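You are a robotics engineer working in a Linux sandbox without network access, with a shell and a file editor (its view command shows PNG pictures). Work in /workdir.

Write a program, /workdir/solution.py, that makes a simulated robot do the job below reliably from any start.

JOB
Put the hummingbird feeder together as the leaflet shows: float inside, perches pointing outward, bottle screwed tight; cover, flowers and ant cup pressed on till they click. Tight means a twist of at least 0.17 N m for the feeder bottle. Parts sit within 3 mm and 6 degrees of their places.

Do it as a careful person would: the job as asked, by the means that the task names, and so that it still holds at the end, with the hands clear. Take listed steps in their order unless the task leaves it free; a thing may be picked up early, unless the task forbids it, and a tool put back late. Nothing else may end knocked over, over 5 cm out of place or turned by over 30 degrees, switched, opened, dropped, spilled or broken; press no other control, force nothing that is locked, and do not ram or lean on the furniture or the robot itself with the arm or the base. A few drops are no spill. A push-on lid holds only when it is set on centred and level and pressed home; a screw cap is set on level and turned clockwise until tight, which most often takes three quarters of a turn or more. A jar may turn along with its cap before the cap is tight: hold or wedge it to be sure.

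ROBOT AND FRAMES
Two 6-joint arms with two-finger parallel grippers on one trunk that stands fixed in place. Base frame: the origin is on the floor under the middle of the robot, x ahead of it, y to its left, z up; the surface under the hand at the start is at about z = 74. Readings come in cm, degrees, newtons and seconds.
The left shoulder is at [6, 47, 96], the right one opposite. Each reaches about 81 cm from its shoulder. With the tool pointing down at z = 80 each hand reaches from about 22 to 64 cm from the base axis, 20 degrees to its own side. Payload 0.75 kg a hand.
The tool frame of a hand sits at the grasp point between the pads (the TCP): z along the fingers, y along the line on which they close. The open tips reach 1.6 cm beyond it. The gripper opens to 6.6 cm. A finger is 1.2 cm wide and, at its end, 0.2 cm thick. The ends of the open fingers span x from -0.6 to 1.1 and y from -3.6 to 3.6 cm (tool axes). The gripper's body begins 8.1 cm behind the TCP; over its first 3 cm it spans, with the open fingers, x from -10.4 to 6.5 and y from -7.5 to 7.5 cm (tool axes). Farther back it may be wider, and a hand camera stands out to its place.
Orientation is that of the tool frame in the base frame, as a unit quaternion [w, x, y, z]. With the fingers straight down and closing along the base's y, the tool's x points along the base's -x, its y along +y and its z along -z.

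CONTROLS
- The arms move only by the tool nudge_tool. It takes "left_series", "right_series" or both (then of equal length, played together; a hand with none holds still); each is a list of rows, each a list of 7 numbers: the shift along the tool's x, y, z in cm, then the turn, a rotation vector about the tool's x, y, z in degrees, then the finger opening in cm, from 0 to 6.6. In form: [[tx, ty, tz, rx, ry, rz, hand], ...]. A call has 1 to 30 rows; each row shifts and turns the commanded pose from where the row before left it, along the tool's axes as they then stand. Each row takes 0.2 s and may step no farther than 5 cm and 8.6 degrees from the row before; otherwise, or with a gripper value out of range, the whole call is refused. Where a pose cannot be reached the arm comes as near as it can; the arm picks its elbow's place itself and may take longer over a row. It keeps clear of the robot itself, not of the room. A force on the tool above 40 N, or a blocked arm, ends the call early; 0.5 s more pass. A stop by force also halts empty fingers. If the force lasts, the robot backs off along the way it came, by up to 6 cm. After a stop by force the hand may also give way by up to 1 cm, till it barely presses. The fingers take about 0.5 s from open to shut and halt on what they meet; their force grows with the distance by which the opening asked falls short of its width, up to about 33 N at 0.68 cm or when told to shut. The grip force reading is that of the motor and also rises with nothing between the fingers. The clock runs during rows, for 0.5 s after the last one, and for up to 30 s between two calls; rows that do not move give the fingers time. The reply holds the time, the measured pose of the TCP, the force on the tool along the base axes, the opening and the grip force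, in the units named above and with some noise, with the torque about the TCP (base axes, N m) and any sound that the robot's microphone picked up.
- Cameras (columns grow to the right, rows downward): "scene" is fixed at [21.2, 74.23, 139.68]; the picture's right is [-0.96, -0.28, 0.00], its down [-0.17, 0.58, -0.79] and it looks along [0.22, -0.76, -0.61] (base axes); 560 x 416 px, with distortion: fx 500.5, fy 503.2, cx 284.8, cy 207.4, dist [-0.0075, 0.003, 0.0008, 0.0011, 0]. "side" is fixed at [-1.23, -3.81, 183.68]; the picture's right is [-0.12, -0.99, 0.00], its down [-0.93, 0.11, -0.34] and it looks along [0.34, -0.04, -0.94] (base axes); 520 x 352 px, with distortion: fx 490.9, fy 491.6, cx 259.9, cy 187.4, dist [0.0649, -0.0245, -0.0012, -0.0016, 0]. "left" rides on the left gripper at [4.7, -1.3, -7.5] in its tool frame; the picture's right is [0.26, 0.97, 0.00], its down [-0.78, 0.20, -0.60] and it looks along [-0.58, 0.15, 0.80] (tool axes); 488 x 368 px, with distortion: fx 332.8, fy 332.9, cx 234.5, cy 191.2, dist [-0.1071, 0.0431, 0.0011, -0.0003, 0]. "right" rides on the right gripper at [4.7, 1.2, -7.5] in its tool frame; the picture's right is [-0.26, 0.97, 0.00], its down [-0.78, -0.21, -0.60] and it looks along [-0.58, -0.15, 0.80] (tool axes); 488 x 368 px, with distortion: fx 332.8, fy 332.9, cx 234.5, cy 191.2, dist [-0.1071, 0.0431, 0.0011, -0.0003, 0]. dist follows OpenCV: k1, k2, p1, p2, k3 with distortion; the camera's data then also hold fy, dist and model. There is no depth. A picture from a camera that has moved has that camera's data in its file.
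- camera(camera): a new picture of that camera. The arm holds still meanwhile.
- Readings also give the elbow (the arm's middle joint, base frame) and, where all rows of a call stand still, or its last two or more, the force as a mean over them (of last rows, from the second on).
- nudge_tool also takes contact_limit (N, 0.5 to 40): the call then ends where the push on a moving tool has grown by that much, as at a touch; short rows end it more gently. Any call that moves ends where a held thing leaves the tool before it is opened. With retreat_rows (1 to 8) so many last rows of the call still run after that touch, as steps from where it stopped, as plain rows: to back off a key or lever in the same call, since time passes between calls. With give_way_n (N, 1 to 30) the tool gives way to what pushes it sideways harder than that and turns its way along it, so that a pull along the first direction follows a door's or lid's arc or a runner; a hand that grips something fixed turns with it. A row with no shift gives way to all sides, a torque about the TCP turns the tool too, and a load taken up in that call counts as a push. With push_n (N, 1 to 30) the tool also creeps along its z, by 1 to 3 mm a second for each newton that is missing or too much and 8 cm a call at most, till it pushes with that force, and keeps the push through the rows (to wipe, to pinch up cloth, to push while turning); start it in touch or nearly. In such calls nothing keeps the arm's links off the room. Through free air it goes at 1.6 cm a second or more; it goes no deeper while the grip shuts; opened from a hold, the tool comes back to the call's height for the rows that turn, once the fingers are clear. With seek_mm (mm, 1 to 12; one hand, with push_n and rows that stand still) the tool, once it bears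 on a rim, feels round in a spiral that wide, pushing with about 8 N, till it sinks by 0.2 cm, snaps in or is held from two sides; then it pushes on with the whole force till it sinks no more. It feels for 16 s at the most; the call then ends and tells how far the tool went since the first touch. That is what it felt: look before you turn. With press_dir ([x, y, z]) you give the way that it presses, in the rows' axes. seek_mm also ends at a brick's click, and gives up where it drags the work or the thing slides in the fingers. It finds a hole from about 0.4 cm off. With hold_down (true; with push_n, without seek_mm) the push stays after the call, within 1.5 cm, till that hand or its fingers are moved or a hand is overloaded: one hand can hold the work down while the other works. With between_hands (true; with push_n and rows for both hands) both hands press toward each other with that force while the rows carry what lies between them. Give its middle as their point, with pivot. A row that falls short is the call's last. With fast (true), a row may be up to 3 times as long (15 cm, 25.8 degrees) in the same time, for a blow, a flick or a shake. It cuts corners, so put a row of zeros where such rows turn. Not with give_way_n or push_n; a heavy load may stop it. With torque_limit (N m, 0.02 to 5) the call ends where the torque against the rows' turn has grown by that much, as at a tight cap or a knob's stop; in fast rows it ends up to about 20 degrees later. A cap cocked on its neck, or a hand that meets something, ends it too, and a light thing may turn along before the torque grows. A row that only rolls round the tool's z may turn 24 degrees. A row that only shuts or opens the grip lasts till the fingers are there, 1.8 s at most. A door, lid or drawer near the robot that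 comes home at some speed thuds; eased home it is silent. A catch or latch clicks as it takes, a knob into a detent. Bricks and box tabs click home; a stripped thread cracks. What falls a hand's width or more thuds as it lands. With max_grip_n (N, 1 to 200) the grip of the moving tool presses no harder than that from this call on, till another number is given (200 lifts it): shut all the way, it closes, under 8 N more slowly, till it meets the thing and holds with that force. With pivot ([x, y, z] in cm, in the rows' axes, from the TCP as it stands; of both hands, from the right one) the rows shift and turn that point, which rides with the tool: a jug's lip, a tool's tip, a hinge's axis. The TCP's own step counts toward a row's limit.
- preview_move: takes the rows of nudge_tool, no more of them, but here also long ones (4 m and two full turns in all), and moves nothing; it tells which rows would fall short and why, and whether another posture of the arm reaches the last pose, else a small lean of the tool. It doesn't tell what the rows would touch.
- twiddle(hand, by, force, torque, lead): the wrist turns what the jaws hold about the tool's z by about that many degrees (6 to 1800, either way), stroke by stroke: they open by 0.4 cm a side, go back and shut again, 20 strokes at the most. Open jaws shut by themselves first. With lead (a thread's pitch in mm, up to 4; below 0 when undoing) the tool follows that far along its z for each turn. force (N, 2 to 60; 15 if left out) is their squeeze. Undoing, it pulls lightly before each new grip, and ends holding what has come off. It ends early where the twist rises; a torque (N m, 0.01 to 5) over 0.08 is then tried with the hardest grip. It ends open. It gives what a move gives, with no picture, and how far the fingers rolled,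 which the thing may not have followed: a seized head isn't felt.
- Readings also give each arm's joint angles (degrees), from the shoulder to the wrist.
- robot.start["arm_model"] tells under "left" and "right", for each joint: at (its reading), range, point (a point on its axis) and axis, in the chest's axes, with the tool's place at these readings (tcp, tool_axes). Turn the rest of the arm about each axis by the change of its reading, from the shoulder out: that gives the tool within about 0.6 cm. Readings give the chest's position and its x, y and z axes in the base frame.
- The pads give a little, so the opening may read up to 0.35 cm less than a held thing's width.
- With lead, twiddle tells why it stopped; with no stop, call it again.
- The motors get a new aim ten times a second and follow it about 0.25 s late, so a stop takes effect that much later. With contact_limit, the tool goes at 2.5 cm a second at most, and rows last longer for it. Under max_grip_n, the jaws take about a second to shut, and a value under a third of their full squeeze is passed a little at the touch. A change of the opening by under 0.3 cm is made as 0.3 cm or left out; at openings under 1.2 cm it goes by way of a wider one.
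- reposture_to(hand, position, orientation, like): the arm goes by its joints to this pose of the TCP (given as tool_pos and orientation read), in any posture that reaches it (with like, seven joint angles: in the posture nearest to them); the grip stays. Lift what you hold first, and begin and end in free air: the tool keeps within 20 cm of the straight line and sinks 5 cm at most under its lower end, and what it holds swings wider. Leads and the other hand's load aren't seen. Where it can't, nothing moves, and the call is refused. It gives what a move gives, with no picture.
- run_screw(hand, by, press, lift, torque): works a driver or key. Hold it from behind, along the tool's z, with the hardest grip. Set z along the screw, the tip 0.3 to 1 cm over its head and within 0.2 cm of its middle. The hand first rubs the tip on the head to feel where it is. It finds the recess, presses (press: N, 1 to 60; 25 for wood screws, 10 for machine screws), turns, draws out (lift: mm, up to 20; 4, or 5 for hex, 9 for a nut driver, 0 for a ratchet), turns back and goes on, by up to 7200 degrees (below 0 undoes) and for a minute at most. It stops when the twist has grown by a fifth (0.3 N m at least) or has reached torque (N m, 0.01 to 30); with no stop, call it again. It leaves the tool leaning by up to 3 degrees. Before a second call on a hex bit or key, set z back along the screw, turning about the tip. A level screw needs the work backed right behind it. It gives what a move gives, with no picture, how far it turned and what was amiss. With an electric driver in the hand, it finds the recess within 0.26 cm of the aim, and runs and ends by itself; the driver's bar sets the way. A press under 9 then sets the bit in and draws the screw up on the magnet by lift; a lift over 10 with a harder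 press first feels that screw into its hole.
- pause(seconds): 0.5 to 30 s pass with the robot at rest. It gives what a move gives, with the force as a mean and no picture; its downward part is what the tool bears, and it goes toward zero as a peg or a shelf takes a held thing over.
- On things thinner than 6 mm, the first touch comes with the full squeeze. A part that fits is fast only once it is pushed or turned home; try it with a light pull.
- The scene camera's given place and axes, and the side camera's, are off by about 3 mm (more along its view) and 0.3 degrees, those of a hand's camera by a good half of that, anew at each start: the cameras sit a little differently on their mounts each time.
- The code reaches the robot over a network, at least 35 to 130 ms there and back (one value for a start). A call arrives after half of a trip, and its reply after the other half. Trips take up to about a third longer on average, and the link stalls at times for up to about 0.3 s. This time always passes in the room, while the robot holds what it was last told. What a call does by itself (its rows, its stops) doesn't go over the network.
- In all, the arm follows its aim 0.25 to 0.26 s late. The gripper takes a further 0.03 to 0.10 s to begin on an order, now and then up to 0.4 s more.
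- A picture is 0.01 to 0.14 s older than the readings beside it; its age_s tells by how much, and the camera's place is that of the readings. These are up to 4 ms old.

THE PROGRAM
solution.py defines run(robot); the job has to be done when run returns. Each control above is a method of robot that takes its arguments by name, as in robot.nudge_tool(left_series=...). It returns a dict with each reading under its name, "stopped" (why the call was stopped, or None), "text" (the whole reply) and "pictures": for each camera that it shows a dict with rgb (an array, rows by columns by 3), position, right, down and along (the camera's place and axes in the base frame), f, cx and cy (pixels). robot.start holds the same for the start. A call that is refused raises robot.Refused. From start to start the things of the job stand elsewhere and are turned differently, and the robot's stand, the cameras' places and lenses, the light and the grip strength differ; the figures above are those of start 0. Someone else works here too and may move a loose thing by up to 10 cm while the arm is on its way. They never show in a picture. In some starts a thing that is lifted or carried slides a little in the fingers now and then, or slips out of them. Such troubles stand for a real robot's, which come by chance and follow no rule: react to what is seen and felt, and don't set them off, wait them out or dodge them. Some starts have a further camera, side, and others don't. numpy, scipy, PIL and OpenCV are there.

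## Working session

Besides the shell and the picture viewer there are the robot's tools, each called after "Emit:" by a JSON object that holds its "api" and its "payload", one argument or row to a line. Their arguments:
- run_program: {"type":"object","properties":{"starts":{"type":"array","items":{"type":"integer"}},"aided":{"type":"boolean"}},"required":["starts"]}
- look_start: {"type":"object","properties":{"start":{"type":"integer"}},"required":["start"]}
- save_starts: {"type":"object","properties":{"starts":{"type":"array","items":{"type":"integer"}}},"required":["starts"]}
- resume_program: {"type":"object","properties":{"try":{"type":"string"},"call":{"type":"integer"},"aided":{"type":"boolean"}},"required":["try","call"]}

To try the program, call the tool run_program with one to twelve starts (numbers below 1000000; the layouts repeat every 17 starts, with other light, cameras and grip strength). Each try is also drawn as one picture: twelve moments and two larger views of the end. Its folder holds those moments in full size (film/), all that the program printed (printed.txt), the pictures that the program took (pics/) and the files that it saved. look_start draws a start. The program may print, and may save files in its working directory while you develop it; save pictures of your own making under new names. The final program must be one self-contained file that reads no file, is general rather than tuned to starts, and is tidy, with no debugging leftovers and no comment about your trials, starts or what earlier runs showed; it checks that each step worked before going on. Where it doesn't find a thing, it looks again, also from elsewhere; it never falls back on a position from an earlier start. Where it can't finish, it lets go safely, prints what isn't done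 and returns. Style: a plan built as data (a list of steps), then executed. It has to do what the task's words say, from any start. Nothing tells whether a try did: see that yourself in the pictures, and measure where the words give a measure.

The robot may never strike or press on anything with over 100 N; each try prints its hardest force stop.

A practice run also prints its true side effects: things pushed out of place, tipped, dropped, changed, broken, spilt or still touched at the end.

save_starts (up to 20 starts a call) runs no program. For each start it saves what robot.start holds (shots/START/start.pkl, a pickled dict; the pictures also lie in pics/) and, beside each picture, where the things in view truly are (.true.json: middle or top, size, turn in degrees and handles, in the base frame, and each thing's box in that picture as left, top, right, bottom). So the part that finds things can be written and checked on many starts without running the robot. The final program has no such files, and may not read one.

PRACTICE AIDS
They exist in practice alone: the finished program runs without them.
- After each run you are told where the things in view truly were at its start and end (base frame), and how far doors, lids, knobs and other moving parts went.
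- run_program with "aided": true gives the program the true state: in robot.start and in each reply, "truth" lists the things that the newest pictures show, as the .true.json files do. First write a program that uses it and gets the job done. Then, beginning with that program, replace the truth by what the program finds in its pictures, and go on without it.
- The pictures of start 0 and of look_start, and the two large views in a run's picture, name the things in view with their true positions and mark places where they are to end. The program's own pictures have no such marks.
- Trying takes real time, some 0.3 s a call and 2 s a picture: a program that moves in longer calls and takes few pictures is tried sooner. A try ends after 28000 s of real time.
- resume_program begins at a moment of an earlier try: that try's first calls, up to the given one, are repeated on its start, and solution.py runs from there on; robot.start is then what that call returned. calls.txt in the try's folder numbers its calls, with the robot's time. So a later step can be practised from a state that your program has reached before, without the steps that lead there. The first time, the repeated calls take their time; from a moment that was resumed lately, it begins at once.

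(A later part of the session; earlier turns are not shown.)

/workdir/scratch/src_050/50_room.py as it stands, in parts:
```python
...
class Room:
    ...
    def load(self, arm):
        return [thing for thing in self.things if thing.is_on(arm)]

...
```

Emit:
{"api": "run_program", "payload": {
  "starts": [211,212,213,214,215,216,217,218,219,220,221,222],
  "aided": false
}}

```text
start 211: the program ran to its end; ended at 1047 s after 794 calls; force stops 0; side effects: none; picture: runs/050_start211/film.png
truly, at the start (base frame, cm): feeder base middle [46.5, 9.0, 75.3], turned -90.0 degrees; feeder float middle [44.8, 22.1, 74.9], turned 121.0 degrees; feeder perch middle [58.8, 2.5, 74.5], turned 80.0 degrees; feeder perch middle [30.5, 7.1, 74.5], turned 154.0 degrees; feeder perch middle [40.9, -34.8, 74.5], turned 0.0 degrees; feeder perch middle [31.4, -10.5, 74.5], turned 81.0 degrees; feeder cover middle [38.6, 41.4, 75.5], turned -123.0 degrees; feeder flower middle [62.3, 41.3, 75.2], turned 26.0 degrees; feeder flower middle [31.6, 24.5, 75.2], turned -2.0 degrees; feeder flower middle [55.0, 22.3, 75.2], turned -41.0 degrees; feeder flower middle [58.8, 29.8, 75.2], turned -77.0 degrees; feeder bottle middle [70.4, -25.6, 76.6], turned -1.0 degrees; ant cup middle [50.5, -22.3, 75.9], turned 107.0 degrees; flower block middle [53.5, 34.0, 74.8], turned -90.0 degrees; perch block middle [38.5, -18.0, 74.9], turned -90.0 degrees; bottle block middle [52.5, -11.0, 74.9], turned -90.0 degrees
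truly, at the end (base frame, cm): feeder base middle [54.5, -41.5, 75.3], turned 86.0 degrees; feeder float middle [54.4, -41.5, 75.3], turned -167.0 degrees; feeder perch middle [45.6, -40.8, 75.8], turned 175.0 degrees; feeder perch middle [53.8, -50.4, 75.8], turned -95.0 degrees; feeder perch middle [55.2, -32.6, 75.8], turned 85.0 degrees; feeder perch middle [63.4, -42.2, 75.8], turned -4.0 degrees; feeder cover middle [54.5, -41.5, 77.5], turned -5.0 degrees; feeder flower middle [50.1, -41.1, 77.5], turned 157.0 degrees; feeder flower middle [54.2, -45.8, 77.5], turned -23.0 degrees; feeder flower middle [58.8, -41.8, 77.5], turned 30.0 degrees; feeder flower middle [54.8, -37.2, 77.5], turned 121.0 degrees; feeder bottle middle [54.5, -41.5, 83.5], turned -136.0 degrees; ant cup middle [54.5, -41.5, 90.8], turned 55.0 degrees; flower block middle [53.5, 34.0, 74.8], turned -90.0 degrees
  the right arm was stopped: stopped in row 8 (right hand): the held thing left the tool; the commanded pose is now the measured one
The feeder is assembled.

start 212: the program ran to its end; ended at 1177 s after 878 calls; force stops 0; side effects: none; picture: runs/050_start212/film.png
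truly, at the start (base frame, cm): feeder base middle [41.1, 2.2, 75.3], turned 107.0 degrees; feeder float middle [45.8, 16.4, 74.9], turned 2.0 degrees; feeder perch middle [56.7, 11.2, 74.5], turned 68.0 degrees; feeder perch middle [29.5, -17.9, 75.5], turned -52.0 degrees; feeder perch middle [40.1, -40.4, 74.5], turned 15.0 degrees; feeder perch middle [55.7, -24.3, 74.5], turned 150.0 degrees; feeder cover middle [34.9, 30.4, 75.5], turned -85.0 degrees; feeder flower middle [33.7, 18.0, 75.2], turned 107.0 degrees; feeder flower middle [35.7, 43.8, 75.2], turned -4.0 degrees; feeder flower middle [44.9, 35.3, 75.2], turned -63.0 degrees; feeder flower middle [63.8, 43.9, 75.2], turned -117.0 degrees; feeder bottle middle [57.5, -4.9, 76.6], turned 70.0 degrees; ant cup middle [59.2, -34.1, 75.9], turned 161.0 degrees; perch block middle [36.4, -22.7, 74.9], turned -89.0 degrees; bottle block middle [52.5, -16.0, 74.9], turned -90.0 degrees; flower block middle [53.5, 29.0, 74.8], turned -90.0 degrees
truly, at the end (base frame, cm): feeder base middle [35.4, 2.1, 75.3], turned -37.0 degrees; feeder float middle [35.3, 2.0, 75.3], turned -22.0 degrees; feeder perch middle [40.8, 9.2, 75.8], turned 53.0 degrees; feeder perch middle [42.5, -3.3, 75.8], turned -37.0 degrees; feeder perch middle [28.3, 7.5, 75.8], turned 143.0 degrees; feeder perch middle [30.0, -5.0, 75.8], turned -128.0 degrees; feeder cover middle [35.4, 2.1, 77.5], turned -127.0 degrees; feeder flower middle [38.1, 5.5, 77.5], turned 17.0 degrees; feeder flower middle [32.0, 4.7, 77.5], turned -19.0 degrees; feeder flower middle [38.8, -0.4, 77.5], turned 89.0 degrees; feeder flower middle [32.7, -1.4, 77.5], turned -163.0 degrees; feeder bottle middle [35.4, 2.1, 83.5], turned -13.0 degrees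; ant cup middle [35.4, 2.1, 90.8], turned 178.0 degrees; perch block middle [36.4, -22.7, 74.9], turned -89.0 degrees; flower block middle [53.5, 29.0, 74.8], turned -90.0 degrees
  the left arm was stopped: stopped in row 4 (left hand): the held thing left the tool; the commanded pose is now the measured one
  the right arm was stopped: stopped in row 9 (right hand): the held thing left the tool; the commanded pose is now the measured one
  the right arm was stopped: stopped in row 9 (right hand): the held thing left the tool; the commanded pose is now the measured one
The feeder is assembled.

start 213: the program ran to its end; ended at 906 s after 633 calls; force stops 0; side effects: none; picture: runs/050_start213/film.png
truly, at the start (base frame, cm): feeder base middle [40.2, 19.8, 75.3], turned -92.0 degrees; feeder float middle [46.2, 61.9, 74.9], turned 80.0 degrees; feeder perch middle [58.2, -9.3, 74.5], turned 98.0 degrees; feeder perch middle [27.6, -11.6, 75.3], turned -17.0 degrees; feeder perch middle [27.0, 5.0, 74.5], turned -91.0 degrees; feeder perch middle [40.7, -11.3, 74.5], turned 139.0 degrees; feeder cover middle [38.0, 50.1, 75.5], turned -177.0 degrees; feeder flower middle [33.2, 36.1, 75.2], turned -61.0 degrees; feeder flower middle [63.0, 45.2, 75.2], turned -115.0 degrees; feeder flower middle [27.4, 18.2, 75.2], turned 38.0 degrees; feeder flower middle [52.5, 24.9, 75.2], turned 61.0 degrees; feeder bottle middle [44.1, 0.8, 80.3], turned -74.0 degrees; ant cup middle [51.5, -15.8, 75.9], turned 176.0 degrees; perch block middle [31.2, -9.6, 74.9], turned -105.0 degrees; bottle block middle [44.1, 0.8, 74.9], turned -74.0 degrees; flower block middle [48.5, 44.0, 74.8], turned -90.0 degrees
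truly, at the end (base frame, cm): feeder base middle [40.5, 20.3, 75.3], turned -93.0 degrees; feeder float middle [40.6, 20.2, 75.3], turned 166.0 degrees; feeder perch middle [31.7, 20.7, 75.8], turned 177.0 degrees; feeder perch middle [49.5, 19.8, 75.8], turned -3.0 degrees; feeder perch middle [40.1, 11.3, 75.8], turned -92.0 degrees; feeder perch middle [41.1, 29.2, 75.8], turned 87.0 degrees; feeder cover middle [40.5, 20.3, 77.5], turned -93.0 degrees; feeder flower middle [40.4, 16.0, 77.5], turned 15.0 degrees; feeder flower middle [40.7, 24.5, 77.5], turned -146.0 degrees; feeder flower middle [36.3, 20.4, 77.5], turned -76.0 degrees; feeder flower middle [44.8, 20.0, 77.5], turned -165.0 degrees; feeder bottle middle [40.5, 20.3, 83.5], turned 37.0 degrees; ant cup middle [40.5, 20.3, 90.8], turned -48.0 degrees; flower block middle [48.5, 44.0, 74.8], turned -90.0 degrees
The feeder is assembled.

start 214: the program ran to its end; ended at 858 s after 613 calls; force stops 0; side effects: none; picture: runs/050_start214/film.png
truly, at the start (base frame, cm): feeder base middle [44.2, -4.1, 75.3], turned -91.0 degrees; feeder float middle [52.8, 8.8, 74.9], turned 21.0 degrees; feeder perch middle [30.0, 0.2, 74.5], turned 140.0 degrees; feeder perch middle [53.0, -34.7, 74.5], turned 176.0 degrees; feeder perch middle [60.9, -28.0, 74.5], turned 8.0 degrees; feeder perch middle [46.1, -37.1, 74.5], turned -135.0 degrees; feeder cover middle [39.6, 32.8, 75.5], turned 80.0 degrees; feeder flower middle [58.8, 23.8, 75.2], turned 168.0 degrees; feeder flower middle [58.1, 0.2, 75.2], turned -172.0 degrees; feeder flower middle [64.5, 24.3, 75.2], turned 159.0 degrees; feeder flower middle [58.2, -10.1, 75.2], turned -51.0 degrees; feeder bottle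 middle [47.5, -48.3, 76.6], turned -141.0 degrees; ant cup middle [70.5, -27.6, 75.9], turned 24.0 degrees; perch block middle [38.5, -28.0, 74.9], turned -90.0 degrees; bottle block middle [52.5, -21.0, 74.9], turned -90.0 degrees; flower block middle [53.5, 24.0, 74.8], turned -90.0 degrees
truly, at the end (base frame, cm): feeder base middle [40.6, -8.1, 75.3], turned -85.0 degrees; feeder float middle [40.6, -8.1, 75.3], turned 55.0 degrees; feeder perch middle [39.8, 0.8, 75.8], turned 96.0 degrees; feeder perch middle [49.5, -7.3, 75.8], turned 5.0 degrees; feeder perch middle [31.7, -8.9, 75.8], turned -174.0 degrees; feeder perch middle [41.4, -17.0, 75.8], turned -85.0 degrees; feeder cover middle [40.6, -8.1, 77.5], turned 6.0 degrees; feeder flower middle [40.2, -3.7, 77.5], turned 96.0 degrees; feeder flower middle [44.9, -7.7, 77.5], turned -139.0 degrees; feeder flower middle [36.3, -8.5, 77.5], turned 131.0 degrees; feeder flower middle [41.2, -12.3, 77.5], turned 6.0 degrees; feeder bottle middle [40.6, -8.1, 83.5], turned 144.0 degrees; ant cup middle [40.6, -8.1, 90.8], turned -97.0 degrees; perch block middle [38.5, -28.0, 74.9], turned -90.0 degrees
The feeder is assembled.

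start 215: the program ran to its end; ended at 1072 s after 843 calls; force stops 0; side effects: none; picture: runs/050_start215/film.png
truly, at the start (base frame, cm): feeder base middle [39.2, 1.9, 75.3], turned -136.0 degrees; feeder float middle [36.4, 26.9, 74.9], turned -102.0 degrees; feeder perch middle [38.1, -23.6, 75.3], turned 166.0 degrees; feeder perch middle [60.3, -17.8, 74.5], turned 157.0 degrees; feeder perch middle [36.0, -40.1, 74.5], turned -83.0 degrees; feeder perch middle [53.8, -27.1, 74.5], turned -89.0 degrees; feeder cover middle [32.6, 43.5, 75.5], turned -149.0 degrees; feeder flower middle [26.3, 23.4, 75.2], turned 151.0 degrees; feeder flower middle [57.3, 41.4, 75.2], turned -146.0 degrees; feeder flower middle [24.1, 3.4, 75.2], turned 174.0 degrees; feeder flower middle [37.9, 18.8, 75.2], turned -107.0 degrees; feeder bottle middle [46.1, -15.5, 80.3], turned -90.0 degrees; ant cup middle [45.6, -27.5, 75.9], turned 105.0 degrees; perch block middle [33.8, -22.8, 74.9], turned -100.0 degrees; bottle block middle [46.1, -15.5, 74.9], turned -90.0 degrees; flower block middle [48.5, 29.0, 74.8], turned -90.0 degrees
truly, at the end (base frame, cm): feeder base middle [49.3, -40.9, 75.3], turned 172.0 degrees; feeder float middle [49.3, -40.8, 75.3], turned 3.0 degrees; feeder perch middle [58.2, -42.0, 75.8], turned -7.0 degrees; feeder perch middle [48.2, -49.7, 75.8], turned -98.0 degrees; feeder perch middle [50.5, -32.0, 75.8], turned 83.0 degrees; feeder perch middle [40.5, -39.7, 75.8], turned 172.0 degrees; feeder cover middle [49.3, -40.9, 77.5], turned 172.0 degrees; feeder flower middle [53.5, -41.5, 77.5], turned -116.0 degrees; feeder flower middle [48.8, -45.1, 77.5], turned -8.0 degrees; feeder flower middle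 [45.1, -40.3, 77.5], turned -44.0 degrees; feeder flower middle [49.8, -36.6, 77.5], turned -152.0 degrees; feeder bottle middle [49.3, -40.9, 83.5], turned -160.0 degrees; ant cup middle [49.3, -40.9, 90.8], turned -173.0 degrees; flower block middle [48.5, 29.0, 74.8], turned -90.0 degrees; perch block middle [33.8, -22.8, 74.9], turned -100.0 degrees
  the perch does not go home
The feeder is assembled.

start 216: the program ran to its end; ended at 1057 s after 722 calls; force stops 0; side effects: none; picture: runs/050_start216/film.png
truly, at the start (base frame, cm): feeder base middle [50.4, 1.0, 75.3], turned 21.0 degrees; feeder float middle [37.9, 20.1, 74.9], turned -156.0 degrees; feeder perch middle [36.0, -3.9, 74.5], turned 97.0 degrees; feeder perch middle [75.8, -27.9, 74.5], turned -8.0 degrees; feeder perch middle [37.0, -40.4, 74.5], turned -144.0 degrees; feeder perch middle [37.2, -15.3, 74.5], turned 7.0 degrees; feeder cover middle [43.8, 41.5, 75.5], turned 44.0 degrees; feeder flower middle [51.4, 27.9, 75.2], turned 165.0 degrees; feeder flower middle [54.7, 16.9, 75.2], turned -77.0 degrees; feeder flower middle [60.5, 41.6, 75.2], turned 127.0 degrees; feeder flower middle [52.9, 21.6, 75.2], turned -24.0 degrees; feeder bottle middle [49.5, -42.4, 76.6], turned 159.0 degrees; ant cup middle [53.1, -29.4, 75.9], turned 95.0 degrees; perch block middle [43.5, -23.0, 74.9], turned -90.0 degrees; bottle block middle [57.5, -16.0, 74.9], turned -90.0 degrees; flower block middle [58.5, 29.0, 74.8], turned -90.0 degrees
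truly, at the end (base frame, cm): feeder base middle [39.7, 8.7, 75.3], turned 66.0 degrees; feeder float middle [39.7, 8.7, 75.3], turned 147.0 degrees; feeder perch middle [36.0, 0.6, 75.8], turned -114.0 degrees; feeder perch middle [47.9, 5.1, 75.8], turned -24.0 degrees; feeder perch middle [31.6, 12.4, 75.8], turned 156.0 degrees; feeder perch middle [43.3, 16.9, 75.8], turned 67.0 degrees; feeder cover middle [39.7, 8.7, 77.5], turned 156.0 degrees; feeder flower middle [43.6, 6.9, 77.5], turned -132.0 degrees; feeder flower middle [41.4, 12.7, 77.5], turned 156.0 degrees; feeder flower middle [38.0, 4.8, 77.5], turned 31.0 degrees; feeder flower middle [35.9, 10.5, 77.5], turned -5.0 degrees; feeder bottle middle [39.7, 8.7, 83.5], turned 11.0 degrees; ant cup middle [39.7, 8.7, 90.8], turned 112.0 degrees; perch block middle [43.5, -23.0, 74.9], turned -90.0 degrees
The feeder is assembled.

start 217: the program ran to its end; ended at 961 s after 686 calls; force stops 0; side effects: none; picture: runs/050_start217/film.png
truly, at the start (base frame, cm): feeder base middle [29.9, 0.7, 75.3], turned 114.0 degrees; feeder float middle [45.3, 10.7, 74.9], turned -96.0 degrees; feeder perch middle [40.7, -38.8, 74.5], turned 24.0 degrees; feeder perch middle [22.5, -24.1, 74.5], turned -88.0 degrees; feeder perch middle [23.0, -36.9, 74.5], turned 3.0 degrees; feeder perch middle [43.7, -30.2, 74.5], turned 171.0 degrees; feeder cover middle [32.9, 24.1, 75.5], turned 172.0 degrees; feeder flower middle [27.1, 45.8, 75.2], turned -110.0 degrees; feeder flower middle [21.9, 21.3, 75.2], turned 124.0 degrees; feeder flower middle [41.2, 41.8, 75.2], turned 88.0 degrees; feeder flower middle [46.1, 5.0, 75.2], turned 46.0 degrees; feeder bottle middle [46.4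, -4.7, 76.6], turned -152.0 degrees; ant cup middle [62.2, -26.1, 75.9], turned 89.0 degrees; flower block middle [43.5, 29.0, 74.8], turned -90.0 degrees; bottle block middle [42.5, -16.0, 74.9], turned -90.0 degrees; perch block middle [28.5, -23.0, 74.9], turned -90.0 degrees
truly, at the end (base frame, cm): feeder base middle [30.2, 0.9, 75.3], turned 111.0 degrees; feeder float middle [30.2, 0.9, 75.3], turned -89.0 degrees; feeder perch middle [21.8, -2.3, 75.8], turned -160.0 degrees; feeder perch middle [38.5, 4.1, 75.8], turned 21.0 degrees; feeder perch middle [33.4, -7.4, 75.8], turned -70.0 degrees; feeder perch middle [26.9, 9.2, 75.8], turned 111.0 degrees; feeder cover middle [30.2, 0.9, 77.5], turned -159.0 degrees; feeder flower middle [26.2, -0.6, 77.5], turned 20.0 degrees; feeder flower middle [31.8, -3.1, 77.5], turned 21.0 degrees; feeder flower middle [28.6, 4.8, 77.5], turned -68.0 degrees; feeder flower middle [34.2, 2.4, 77.5], turned -88.0 degrees; feeder bottle middle [30.2, 0.9, 83.5], turned -26.0 degrees; ant cup middle [30.2, 0.9, 90.8], turned 88.0 degrees; flower block middle [43.5, 29.0, 74.8], turned -90.0 degrees; perch block middle [28.5, -23.0, 74.9], turned -90.0 degrees
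  the left arm was stopped: stopped in row 17 (left hand): the held thing left the tool; the commanded pose is now the measured one
The feeder is assembled.

start 218: the program ran to its end; ended at 910 s after 633 calls; force stops 0; side effects: none; picture: runs/050_start218/film.png
truly, at the start (base frame, cm): feeder base middle [38.1, 4.7, 75.3], turned 4.0 degrees; feeder float middle [38.4, 20.0, 74.9], turned 52.0 degrees; feeder perch middle [51.8, -22.3, 74.5], turned 165.0 degrees; feeder perch middle [30.8, -38.3, 74.5], turned -131.0 degrees; feeder perch middle [51.0, -30.1, 74.5], turned -54.0 degrees; feeder perch middle [43.7, -23.4, 74.5], turned -105.0 degrees; feeder cover middle [29.1, 33.4, 75.5], turned 53.0 degrees; feeder flower middle [30.2, 46.7, 75.2], turned 158.0 degrees; feeder flower middle [24.1, 9.3, 75.2], turned 73.0 degrees; feeder flower middle [44.9, 19.3, 75.2], turned 53.0 degrees; feeder flower middle [55.8, 46.3, 75.2], turned 178.0 degrees; feeder bottle middle [41.1, -11.0, 80.3], turned -83.0 degrees; ant cup middle [36.5, -23.9, 75.9], turned -102.0 degrees; perch block middle [28.5, -18.0, 74.9], turned -90.0 degrees; bottle block middle [41.1, -11.0, 74.9], turned -83.0 degrees; flower block middle [43.5, 34.0, 74.8], turned -90.0 degrees
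truly, at the end (base frame, cm): feeder base middle [38.6, 5.5, 75.3], turned -2.0 degrees; feeder float middle [38.6, 5.6, 75.3], turned 178.0 degrees; feeder perch middle [38.3, -3.3, 75.8], turned -93.0 degrees; feeder perch middle [47.6, 5.2, 75.8], turned -2.0 degrees; feeder perch middle [29.7, 5.9, 75.8], turned 178.0 degrees; feeder perch middle [39.0, 14.5, 75.8], turned 87.0 degrees; feeder cover middle [38.6, 5.5, 77.5], turned 88.0 degrees; feeder flower middle [42.9, 5.4, 77.5], turned 178.0 degrees; feeder flower middle [34.3, 5.6, 77.5], turned -93.0 degrees; feeder flower middle [38.9, 9.9, 77.5], turned 34.0 degrees; feeder flower middle [38.4, 1.3, 77.5], turned 124.0 degrees; feeder bottle middle [38.6, 5.5, 83.5], turned -146.0 degrees; ant cup middle [38.6, 5.5, 90.8], turned 152.0 degrees; flower block middle [43.5, 34.0, 74.8], turned -90.0 degrees
  the right arm cannot reach that far
The feeder is assembled.

start 219: the program ran to its end; ended at 1010 s after 709 calls; force stops 0; side effects: none; picture: runs/050_start219/film.png
truly, at the start (base frame, cm): feeder base middle [40.0, 9.9, 75.3], turned -92.0 degrees; feeder float middle [55.0, 37.5, 74.9], turned 56.0 degrees; feeder perch middle [25.6, 10.2, 74.5], turned -161.0 degrees; feeder perch middle [23.3, -38.2, 74.5], turned -147.0 degrees; feeder perch middle [28.3, -30.5, 74.5], turned 90.0 degrees; feeder perch middle [21.7, -26.1, 74.5], turned -3.0 degrees; feeder cover middle [32.9, 48.1, 75.5], turned -95.0 degrees; feeder flower middle [49.3, 43.9, 75.2], turned -26.0 degrees; feeder flower middle [33.5, 36.7, 75.2], turned 129.0 degrees; feeder flower middle [48.7, 30.7, 75.2], turned 123.0 degrees; feeder flower middle [29.0, 32.4, 75.2], turned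 91.0 degrees; feeder bottle middle [25.9, 22.7, 76.6], turned -98.0 degrees; ant cup middle [52.6, -19.4, 75.9], turned 58.0 degrees; perch block middle [28.5, -18.0, 74.9], turned -90.0 degrees; bottle block middle [42.5, -11.0, 74.9], turned -90.0 degrees; flower block middle [43.5, 34.0, 74.8], turned -90.0 degrees
truly, at the end (base frame, cm): feeder base middle [47.6, -34.8, 75.3], turned 147.0 degrees; feeder float middle [47.6, -34.7, 75.3], turned 97.0 degrees; feeder perch middle [40.1, -29.9, 75.8], turned 148.0 degrees; feeder perch middle [55.1, -39.6, 75.8], turned -33.0 degrees; feeder perch middle [52.4, -27.2, 75.8], turned 57.0 degrees; feeder perch middle [42.7, -42.3, 75.8], turned -123.0 degrees; feeder cover middle [47.6, -34.8, 77.5], turned 147.0 degrees; feeder flower middle [49.9, -31.2, 77.5], turned -87.0 degrees; feeder flower middle [43.9, -32.4, 77.5], turned 130.0 degrees; feeder flower middle [51.3, -37.0, 77.5], turned 39.0 degrees; feeder flower middle [45.2, -38.4, 77.5], turned -176.0 degrees; feeder bottle middle [47.6, -34.8, 83.5], turned 123.0 degrees; ant cup middle [47.6, -34.8, 90.8], turned 83.0 degrees; flower block middle [43.5, 34.0, 74.8], turned -90.0 degrees
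The feeder is assembled.

start 220: the program ran to its end; ended at 943 s after 670 calls; force stops 0; side effects: none; picture: runs/050_start220/film.png
truly, at the start (base frame, cm): feeder base middle [29.7, 13.5, 75.3], turned 13.0 degrees; feeder float middle [21.9, 28.3, 74.9], turned 21.0 degrees; feeder perch middle [34.2, -2.6, 75.1], turned 177.0 degrees; feeder perch middle [52.1, -23.1, 74.5], turned 10.0 degrees; feeder perch middle [21.7, -7.2, 74.5], turned -25.0 degrees; feeder perch middle [56.6, -12.1, 74.5], turned -144.0 degrees; feeder cover middle [28.5, 42.0, 75.5], turned -90.0 degrees; feeder flower middle [30.3, 52.0, 75.2], turned 146.0 degrees; feeder flower middle [33.4, 32.6, 75.2], turned -161.0 degrees; feeder flower middle [35.4, 27.6, 75.2], turned -12.0 degrees; feeder flower middle [44.5, 27.4, 75.2], turned 68.0 degrees; feeder bottle middle [27.8, -32.8, 76.6], turned 59.0 degrees; ant cup middle [40.6, -16.4, 75.9], turned -3.0 degrees; bottle block middle [42.5, -6.0, 74.9], turned -90.0 degrees; perch block middle [28.5, -13.0, 74.9], turned -90.0 degrees; flower block middle [43.5, 39.0, 74.8], turned -90.0 degrees
truly, at the end (base frame, cm): feeder base middle [47.5, -37.0, 75.3], turned 28.0 degrees; feeder float middle [47.6, -37.0, 75.3], turned -179.0 degrees; feeder perch middle [55.4, -32.8, 75.8], turned 29.0 degrees; feeder perch middle [39.6, -41.2, 75.8], turned -152.0 degrees; feeder perch middle [43.3, -29.1, 75.8], turned 118.0 degrees; feeder perch middle [51.7, -44.8, 75.8], turned -63.0 degrees; feeder cover middle [47.5, -37.0, 77.5], turned -152.0 degrees; feeder flower middle [43.7, -39.0, 77.5], turned 138.0 degrees; feeder flower middle [49.6, -40.8, 77.5], turned -25.0 degrees;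 feeder flower middle [45.5, -33.3, 77.5], turned -61.0 degrees; feeder flower middle [51.4, -34.9, 77.5], turned 29.0 degrees; feeder bottle middle [47.5, -37.0, 83.5], turned -17.0 degrees; ant cup middle [47.5, -37.0, 90.8], turned 52.0 degrees; flower block middle [43.5, 39.0, 74.8], turned -90.0 degrees
The feeder is assembled.

start 221: the program ran to its end; ended at 1204 s after 908 calls; force stops 0; side effects: none; picture: runs/050_start221/film.png
truly, at the start (base frame, cm): feeder base middle [45.8, -6.9, 75.3], turned -83.0 degrees; feeder float middle [41.9, 9.2, 74.9], turned 128.0 degrees; feeder perch middle [31.2, -39.0, 74.5], turned -101.0 degrees; feeder perch middle [37.9, -20.2, 74.5], turned 6.0 degrees; feeder perch middle [50.9, -55.8, 74.5], turned -142.0 degrees; feeder perch middle [32.6, -3.4, 74.5], turned 55.0 degrees; feeder cover middle [41.9, 23.2, 75.5], turned 104.0 degrees; feeder flower middle [48.9, 35.3, 75.2], turned 138.0 degrees; feeder flower middle [59.0, 25.7, 75.2], turned 126.0 degrees; feeder flower middle [30.3, 4.8, 75.2], turned 102.0 degrees; feeder flower middle [33.2, 12.2, 75.2], turned -74.0 degrees; feeder bottle middle [54.4, -22.3, 80.3], turned -103.0 degrees; ant cup middle [56.1, -32.6, 75.9], turned 24.0 degrees; perch block middle [38.5, -33.0, 74.9], turned -90.0 degrees; bottle block middle [54.4, -22.3, 74.9], turned -103.0 degrees; feeder leaflet middle [71.1, -5.8, 87.3], turned -92.0 degrees
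truly, at the end (base frame, cm): feeder base middle [43.2, -8.5, 75.3], turned 67.0 degrees; feeder float middle [43.2, -8.5, 75.3], turned -29.0 degrees; feeder perch middle [39.6, -16.7, 75.8], turned -114.0 degrees; feeder perch middle [51.4, -12.1, 75.8], turned -24.0 degrees; feeder perch middle [35.0, -5.0, 75.8], turned 157.0 degrees; feeder perch middle [46.7, -0.3, 75.8], turned 67.0 degrees; feeder cover middle [43.2, -8.5, 77.5], turned -24.0 degrees; feeder flower middle [39.2, -6.7, 77.5], turned 120.0 degrees; feeder flower middle [44.9, -4.6, 77.5], turned -114.0 degrees; feeder flower middle [41.4, -12.5, 77.5], turned -150.0 degrees; feeder flower middle [47.2, -10.2, 77.5], turned 30.0 degrees; feeder bottle middle [43.2, -8.5, 83.5], turned 133.0 degrees; ant cup middle [43.2, -8.5, 90.8], turned 163.0 degrees; perch block middle [38.5, -33.0, 74.9], turned -90.0 degrees
  the left arm was stopped: stopped in row 6 (left hand): the held thing left the tool; the commanded pose is now the measured one
The feeder is assembled.

start 222: the program ran to its end; ended at 1026 s after 757 calls; force stops 0; side effects: none; picture: runs/050_start222/film.png
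truly, at the start (base frame, cm): feeder base middle [44.1, 11.1, 75.3], turned -143.0 degrees; feeder float middle [28.2, 27.6, 74.9], turned 3.0 degrees; feeder perch middle [39.3, -3.4, 74.5], turned 109.0 degrees; feeder perch middle [31.0, -28.9, 74.5], turned -120.0 degrees; feeder perch middle [37.9, -27.2, 74.5], turned 90.0 degrees; feeder perch middle [26.7, -7.1, 74.5], turned 126.0 degrees; feeder cover middle [35.6, 40.7, 75.5], turned 52.0 degrees; feeder flower middle [49.1, 27.0, 75.2], turned 31.0 degrees; feeder flower middle [59.2, 45.8, 75.2], turned -112.0 degrees; feeder flower middle [38.0, 27.4, 75.2], turned 26.0 degrees; feeder flower middle [41.2, 53.0, 75.2], turned -92.0 degrees; feeder bottle middle [54.2, -16.3, 76.6], turned 53.0 degrees; ant cup middle [41.9, -13.6, 75.9], turned -2.0 degrees; perch block middle [33.5, -13.0, 74.9], turned -90.0 degrees; bottle block middle [47.5, -6.0, 74.9], turned -90.0 degrees; flower block middle [48.5, 39.0, 74.8], turned -90.0 degrees
truly, at the end (base frame, cm): feeder base middle [32.1, 8.1, 75.3], turned 167.0 degrees; feeder float middle [32.1, 8.1, 75.3], turned -121.0 degrees; feeder perch middle [34.1, 16.8, 75.8], turned 77.0 degrees; feeder perch middle [40.8, 6.2, 75.8], turned -13.0 degrees; feeder perch middle [30.2, -0.6, 75.8], turned -103.0 degrees; feeder perch middle [23.4, 10.1, 75.8], turned 167.0 degrees; feeder cover middle [32.1, 8.1, 77.5], turned -13.0 degrees; feeder flower middle [36.3, 7.1, 77.5], turned -122.0 degrees; feeder flower middle [31.2, 3.9, 77.5], turned -85.0 degrees; feeder flower middle [33.2, 12.3, 77.5], turned -13.0 degrees; feeder flower middle [27.9, 9.2, 77.5], turned 94.0 degrees; feeder bottle middle [32.1, 8.1, 83.5], turned 6.0 degrees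; ant cup middle [32.1, 8.1, 90.8], turned -56.0 degrees; flower block middle [48.5, 39.0, 74.8], turned -90.0 degrees
  the fingers missed the flower
The feeder is assembled.
```

```bash
cd /workdir && cmp solution.py feeder.py && cmp solution.py runs/050_start211/solution.py && echo same; for d in runs/050_start*; do echo "$d: $(cat $d/printed.txt | cut -c1-110 | tr '\n' '|')"; done; ls runs/050_start212 runs/050_start212/film
```

```text
same
runs/050_start211:   the right arm was stopped: stopped in row 8 (right hand): the held thing left the tool; the commanded pose i|The feeder is assembled.|
runs/050_start212:   the left arm was stopped: stopped in row 4 (left hand): the held thing left the tool; the commanded pose is |  the right arm was stopped: stopped in row 9 (right hand): the held thing left the tool; the commanded pose i|  the right arm was stopped: stopped in row 9 (right hand): the held thing left the tool; the commanded pose i|The feeder is assembled.|
runs/050_start213: The feeder is assembled.|
runs/050_start214: The feeder is assembled.|
runs/050_start215:   the perch does not go home|The feeder is assembled.|
runs/050_start216: The feeder is assembled.|
runs/050_start217:   the left arm was stopped: stopped in row 17 (left hand): the held thing left the tool; the commanded pose is|The feeder is assembled.|
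runs/050_start218:   the right arm cannot reach that far|The feeder is assembled.|
runs/050_start219: The feeder is assembled.|
runs/050_start220: The feeder is assembled.|
runs/050_start221:   the left arm was stopped: stopped in row 6 (left hand): the held thing left the tool; the commanded pose is |The feeder is assembled.|
runs/050_start222:   the fingers missed the flower|The feeder is assembled.|
runs/050_start212:
calls.txt
film
film.png
pics
printed.txt
solution.py

runs/050_start212/film:
00_0s.png
01_34s.png
02_67s.png
03_131s.png
04_195s.png
05_282s.png
06_400s.png
07_555s.png
08_723s.png
09_891s.png
10_1041s.png
11_1177s.png
```

View /workdir/runs/050_start212/film.png

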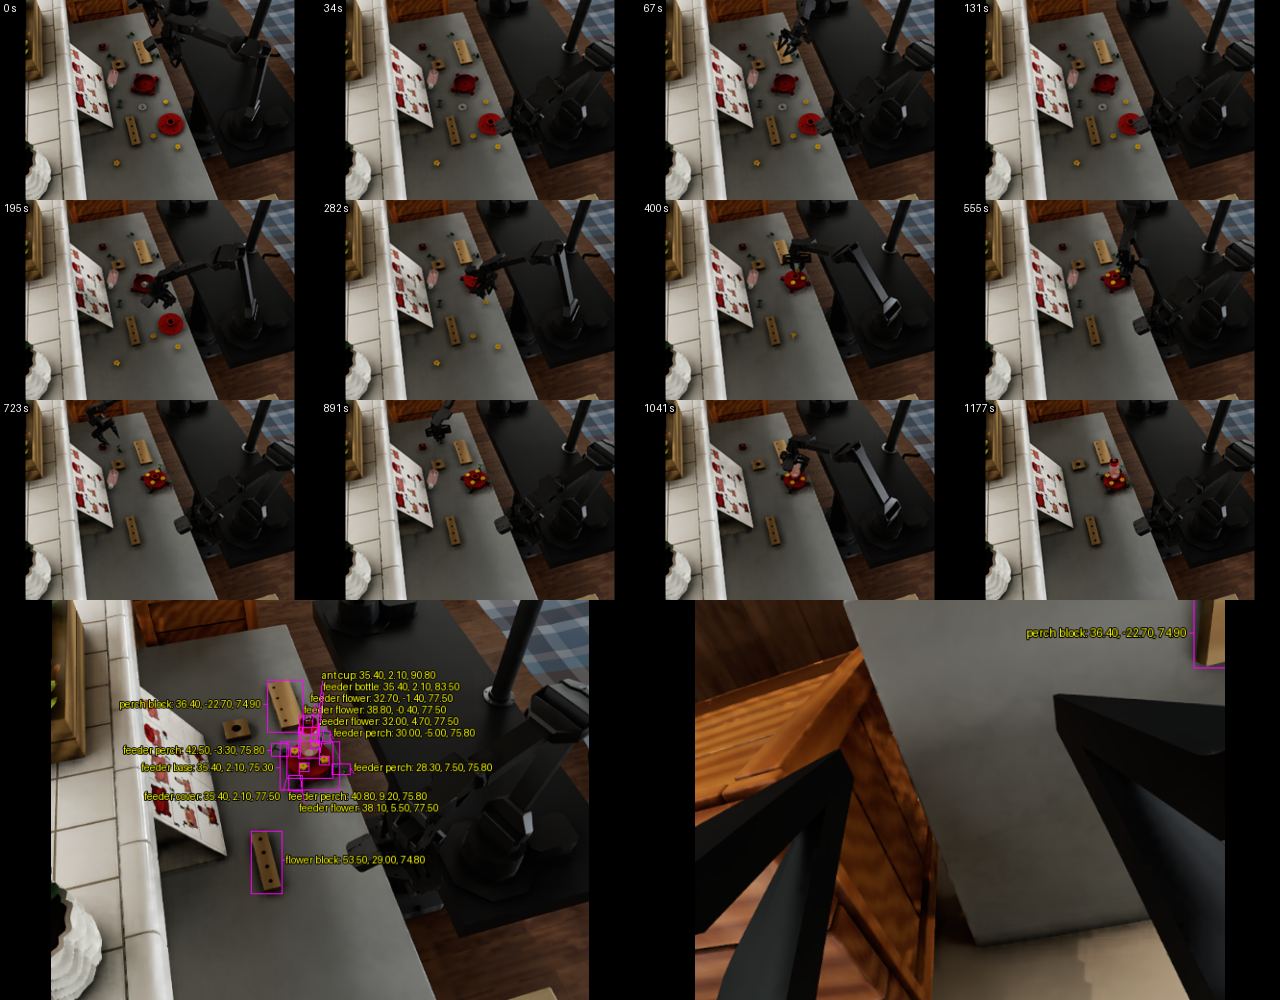

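```bash
cd /workdir && python - <<'E'
import glob, cv2, numpy as np, json
cam=json.load(open('start0/pics/000_scene.json'))
ends={211:(54.5,-41.5),212:(35.4,2.1),213:(40.5,20.3),214:(40.6,-8.1),215:(49.3,-40.9),216:(39.7,8.7),217:(30.2,.9),218:(38.6,5.5),219:(47.6,-34.8),220:(47.5,-37),221:(43.2,-8.5),222:(32.1,8.1)}
tiles=[]
for s in ends:
    im=cv2.imread(sorted(glob.glob(f'runs/050_start{s}/film/*.png'))[-1])
    im=np.uint8(255*(im/255)**0.75); im=cv2.resize(im,(480,357),interpolation=cv2.INTER_AREA)
    cv2.putText(im,str(s),(6,20),0,.6,(255,255,0),2); tiles.append(im)
cv2.imwrite('view/ends_050.png',np.vstack([np.hstack(tiles[i:i+4]) for i in (0,4,8)]))
E
```

```text
(no output)
```

View /workdir/view/ends_050.png

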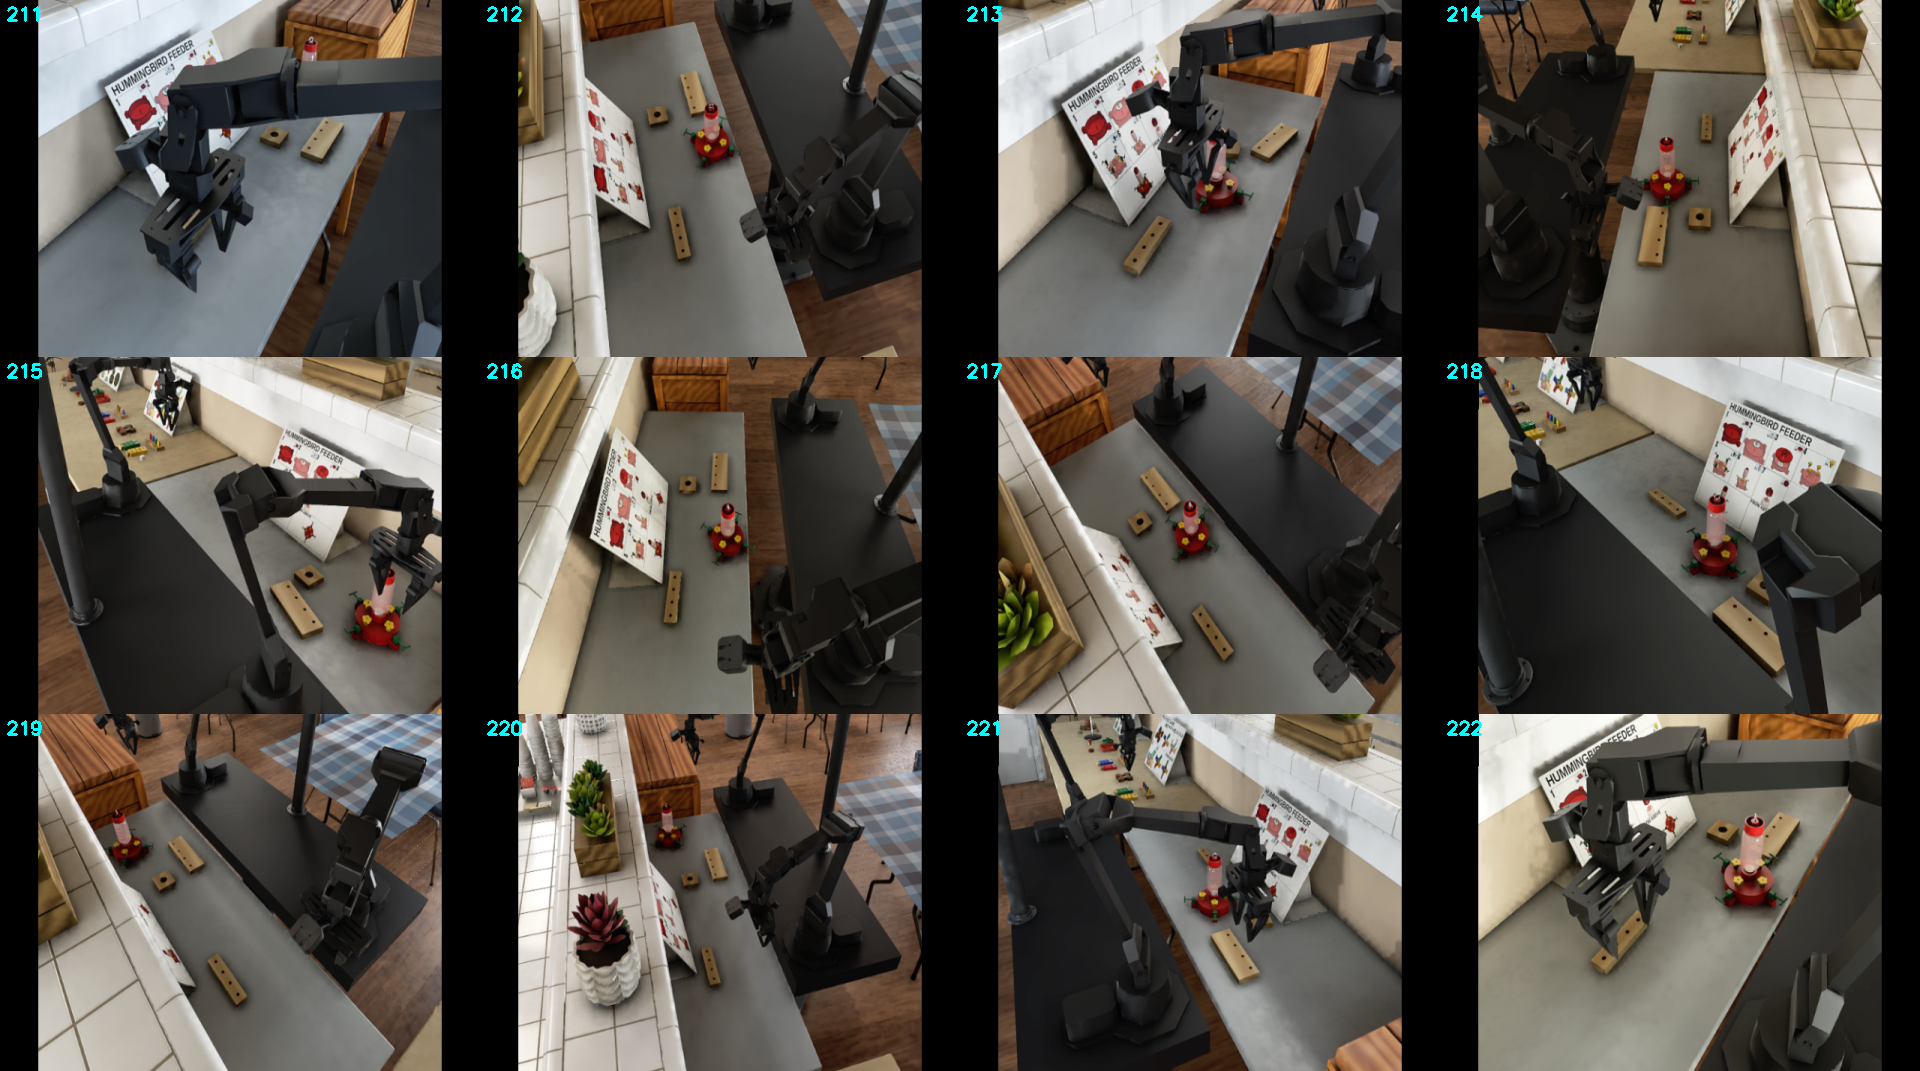

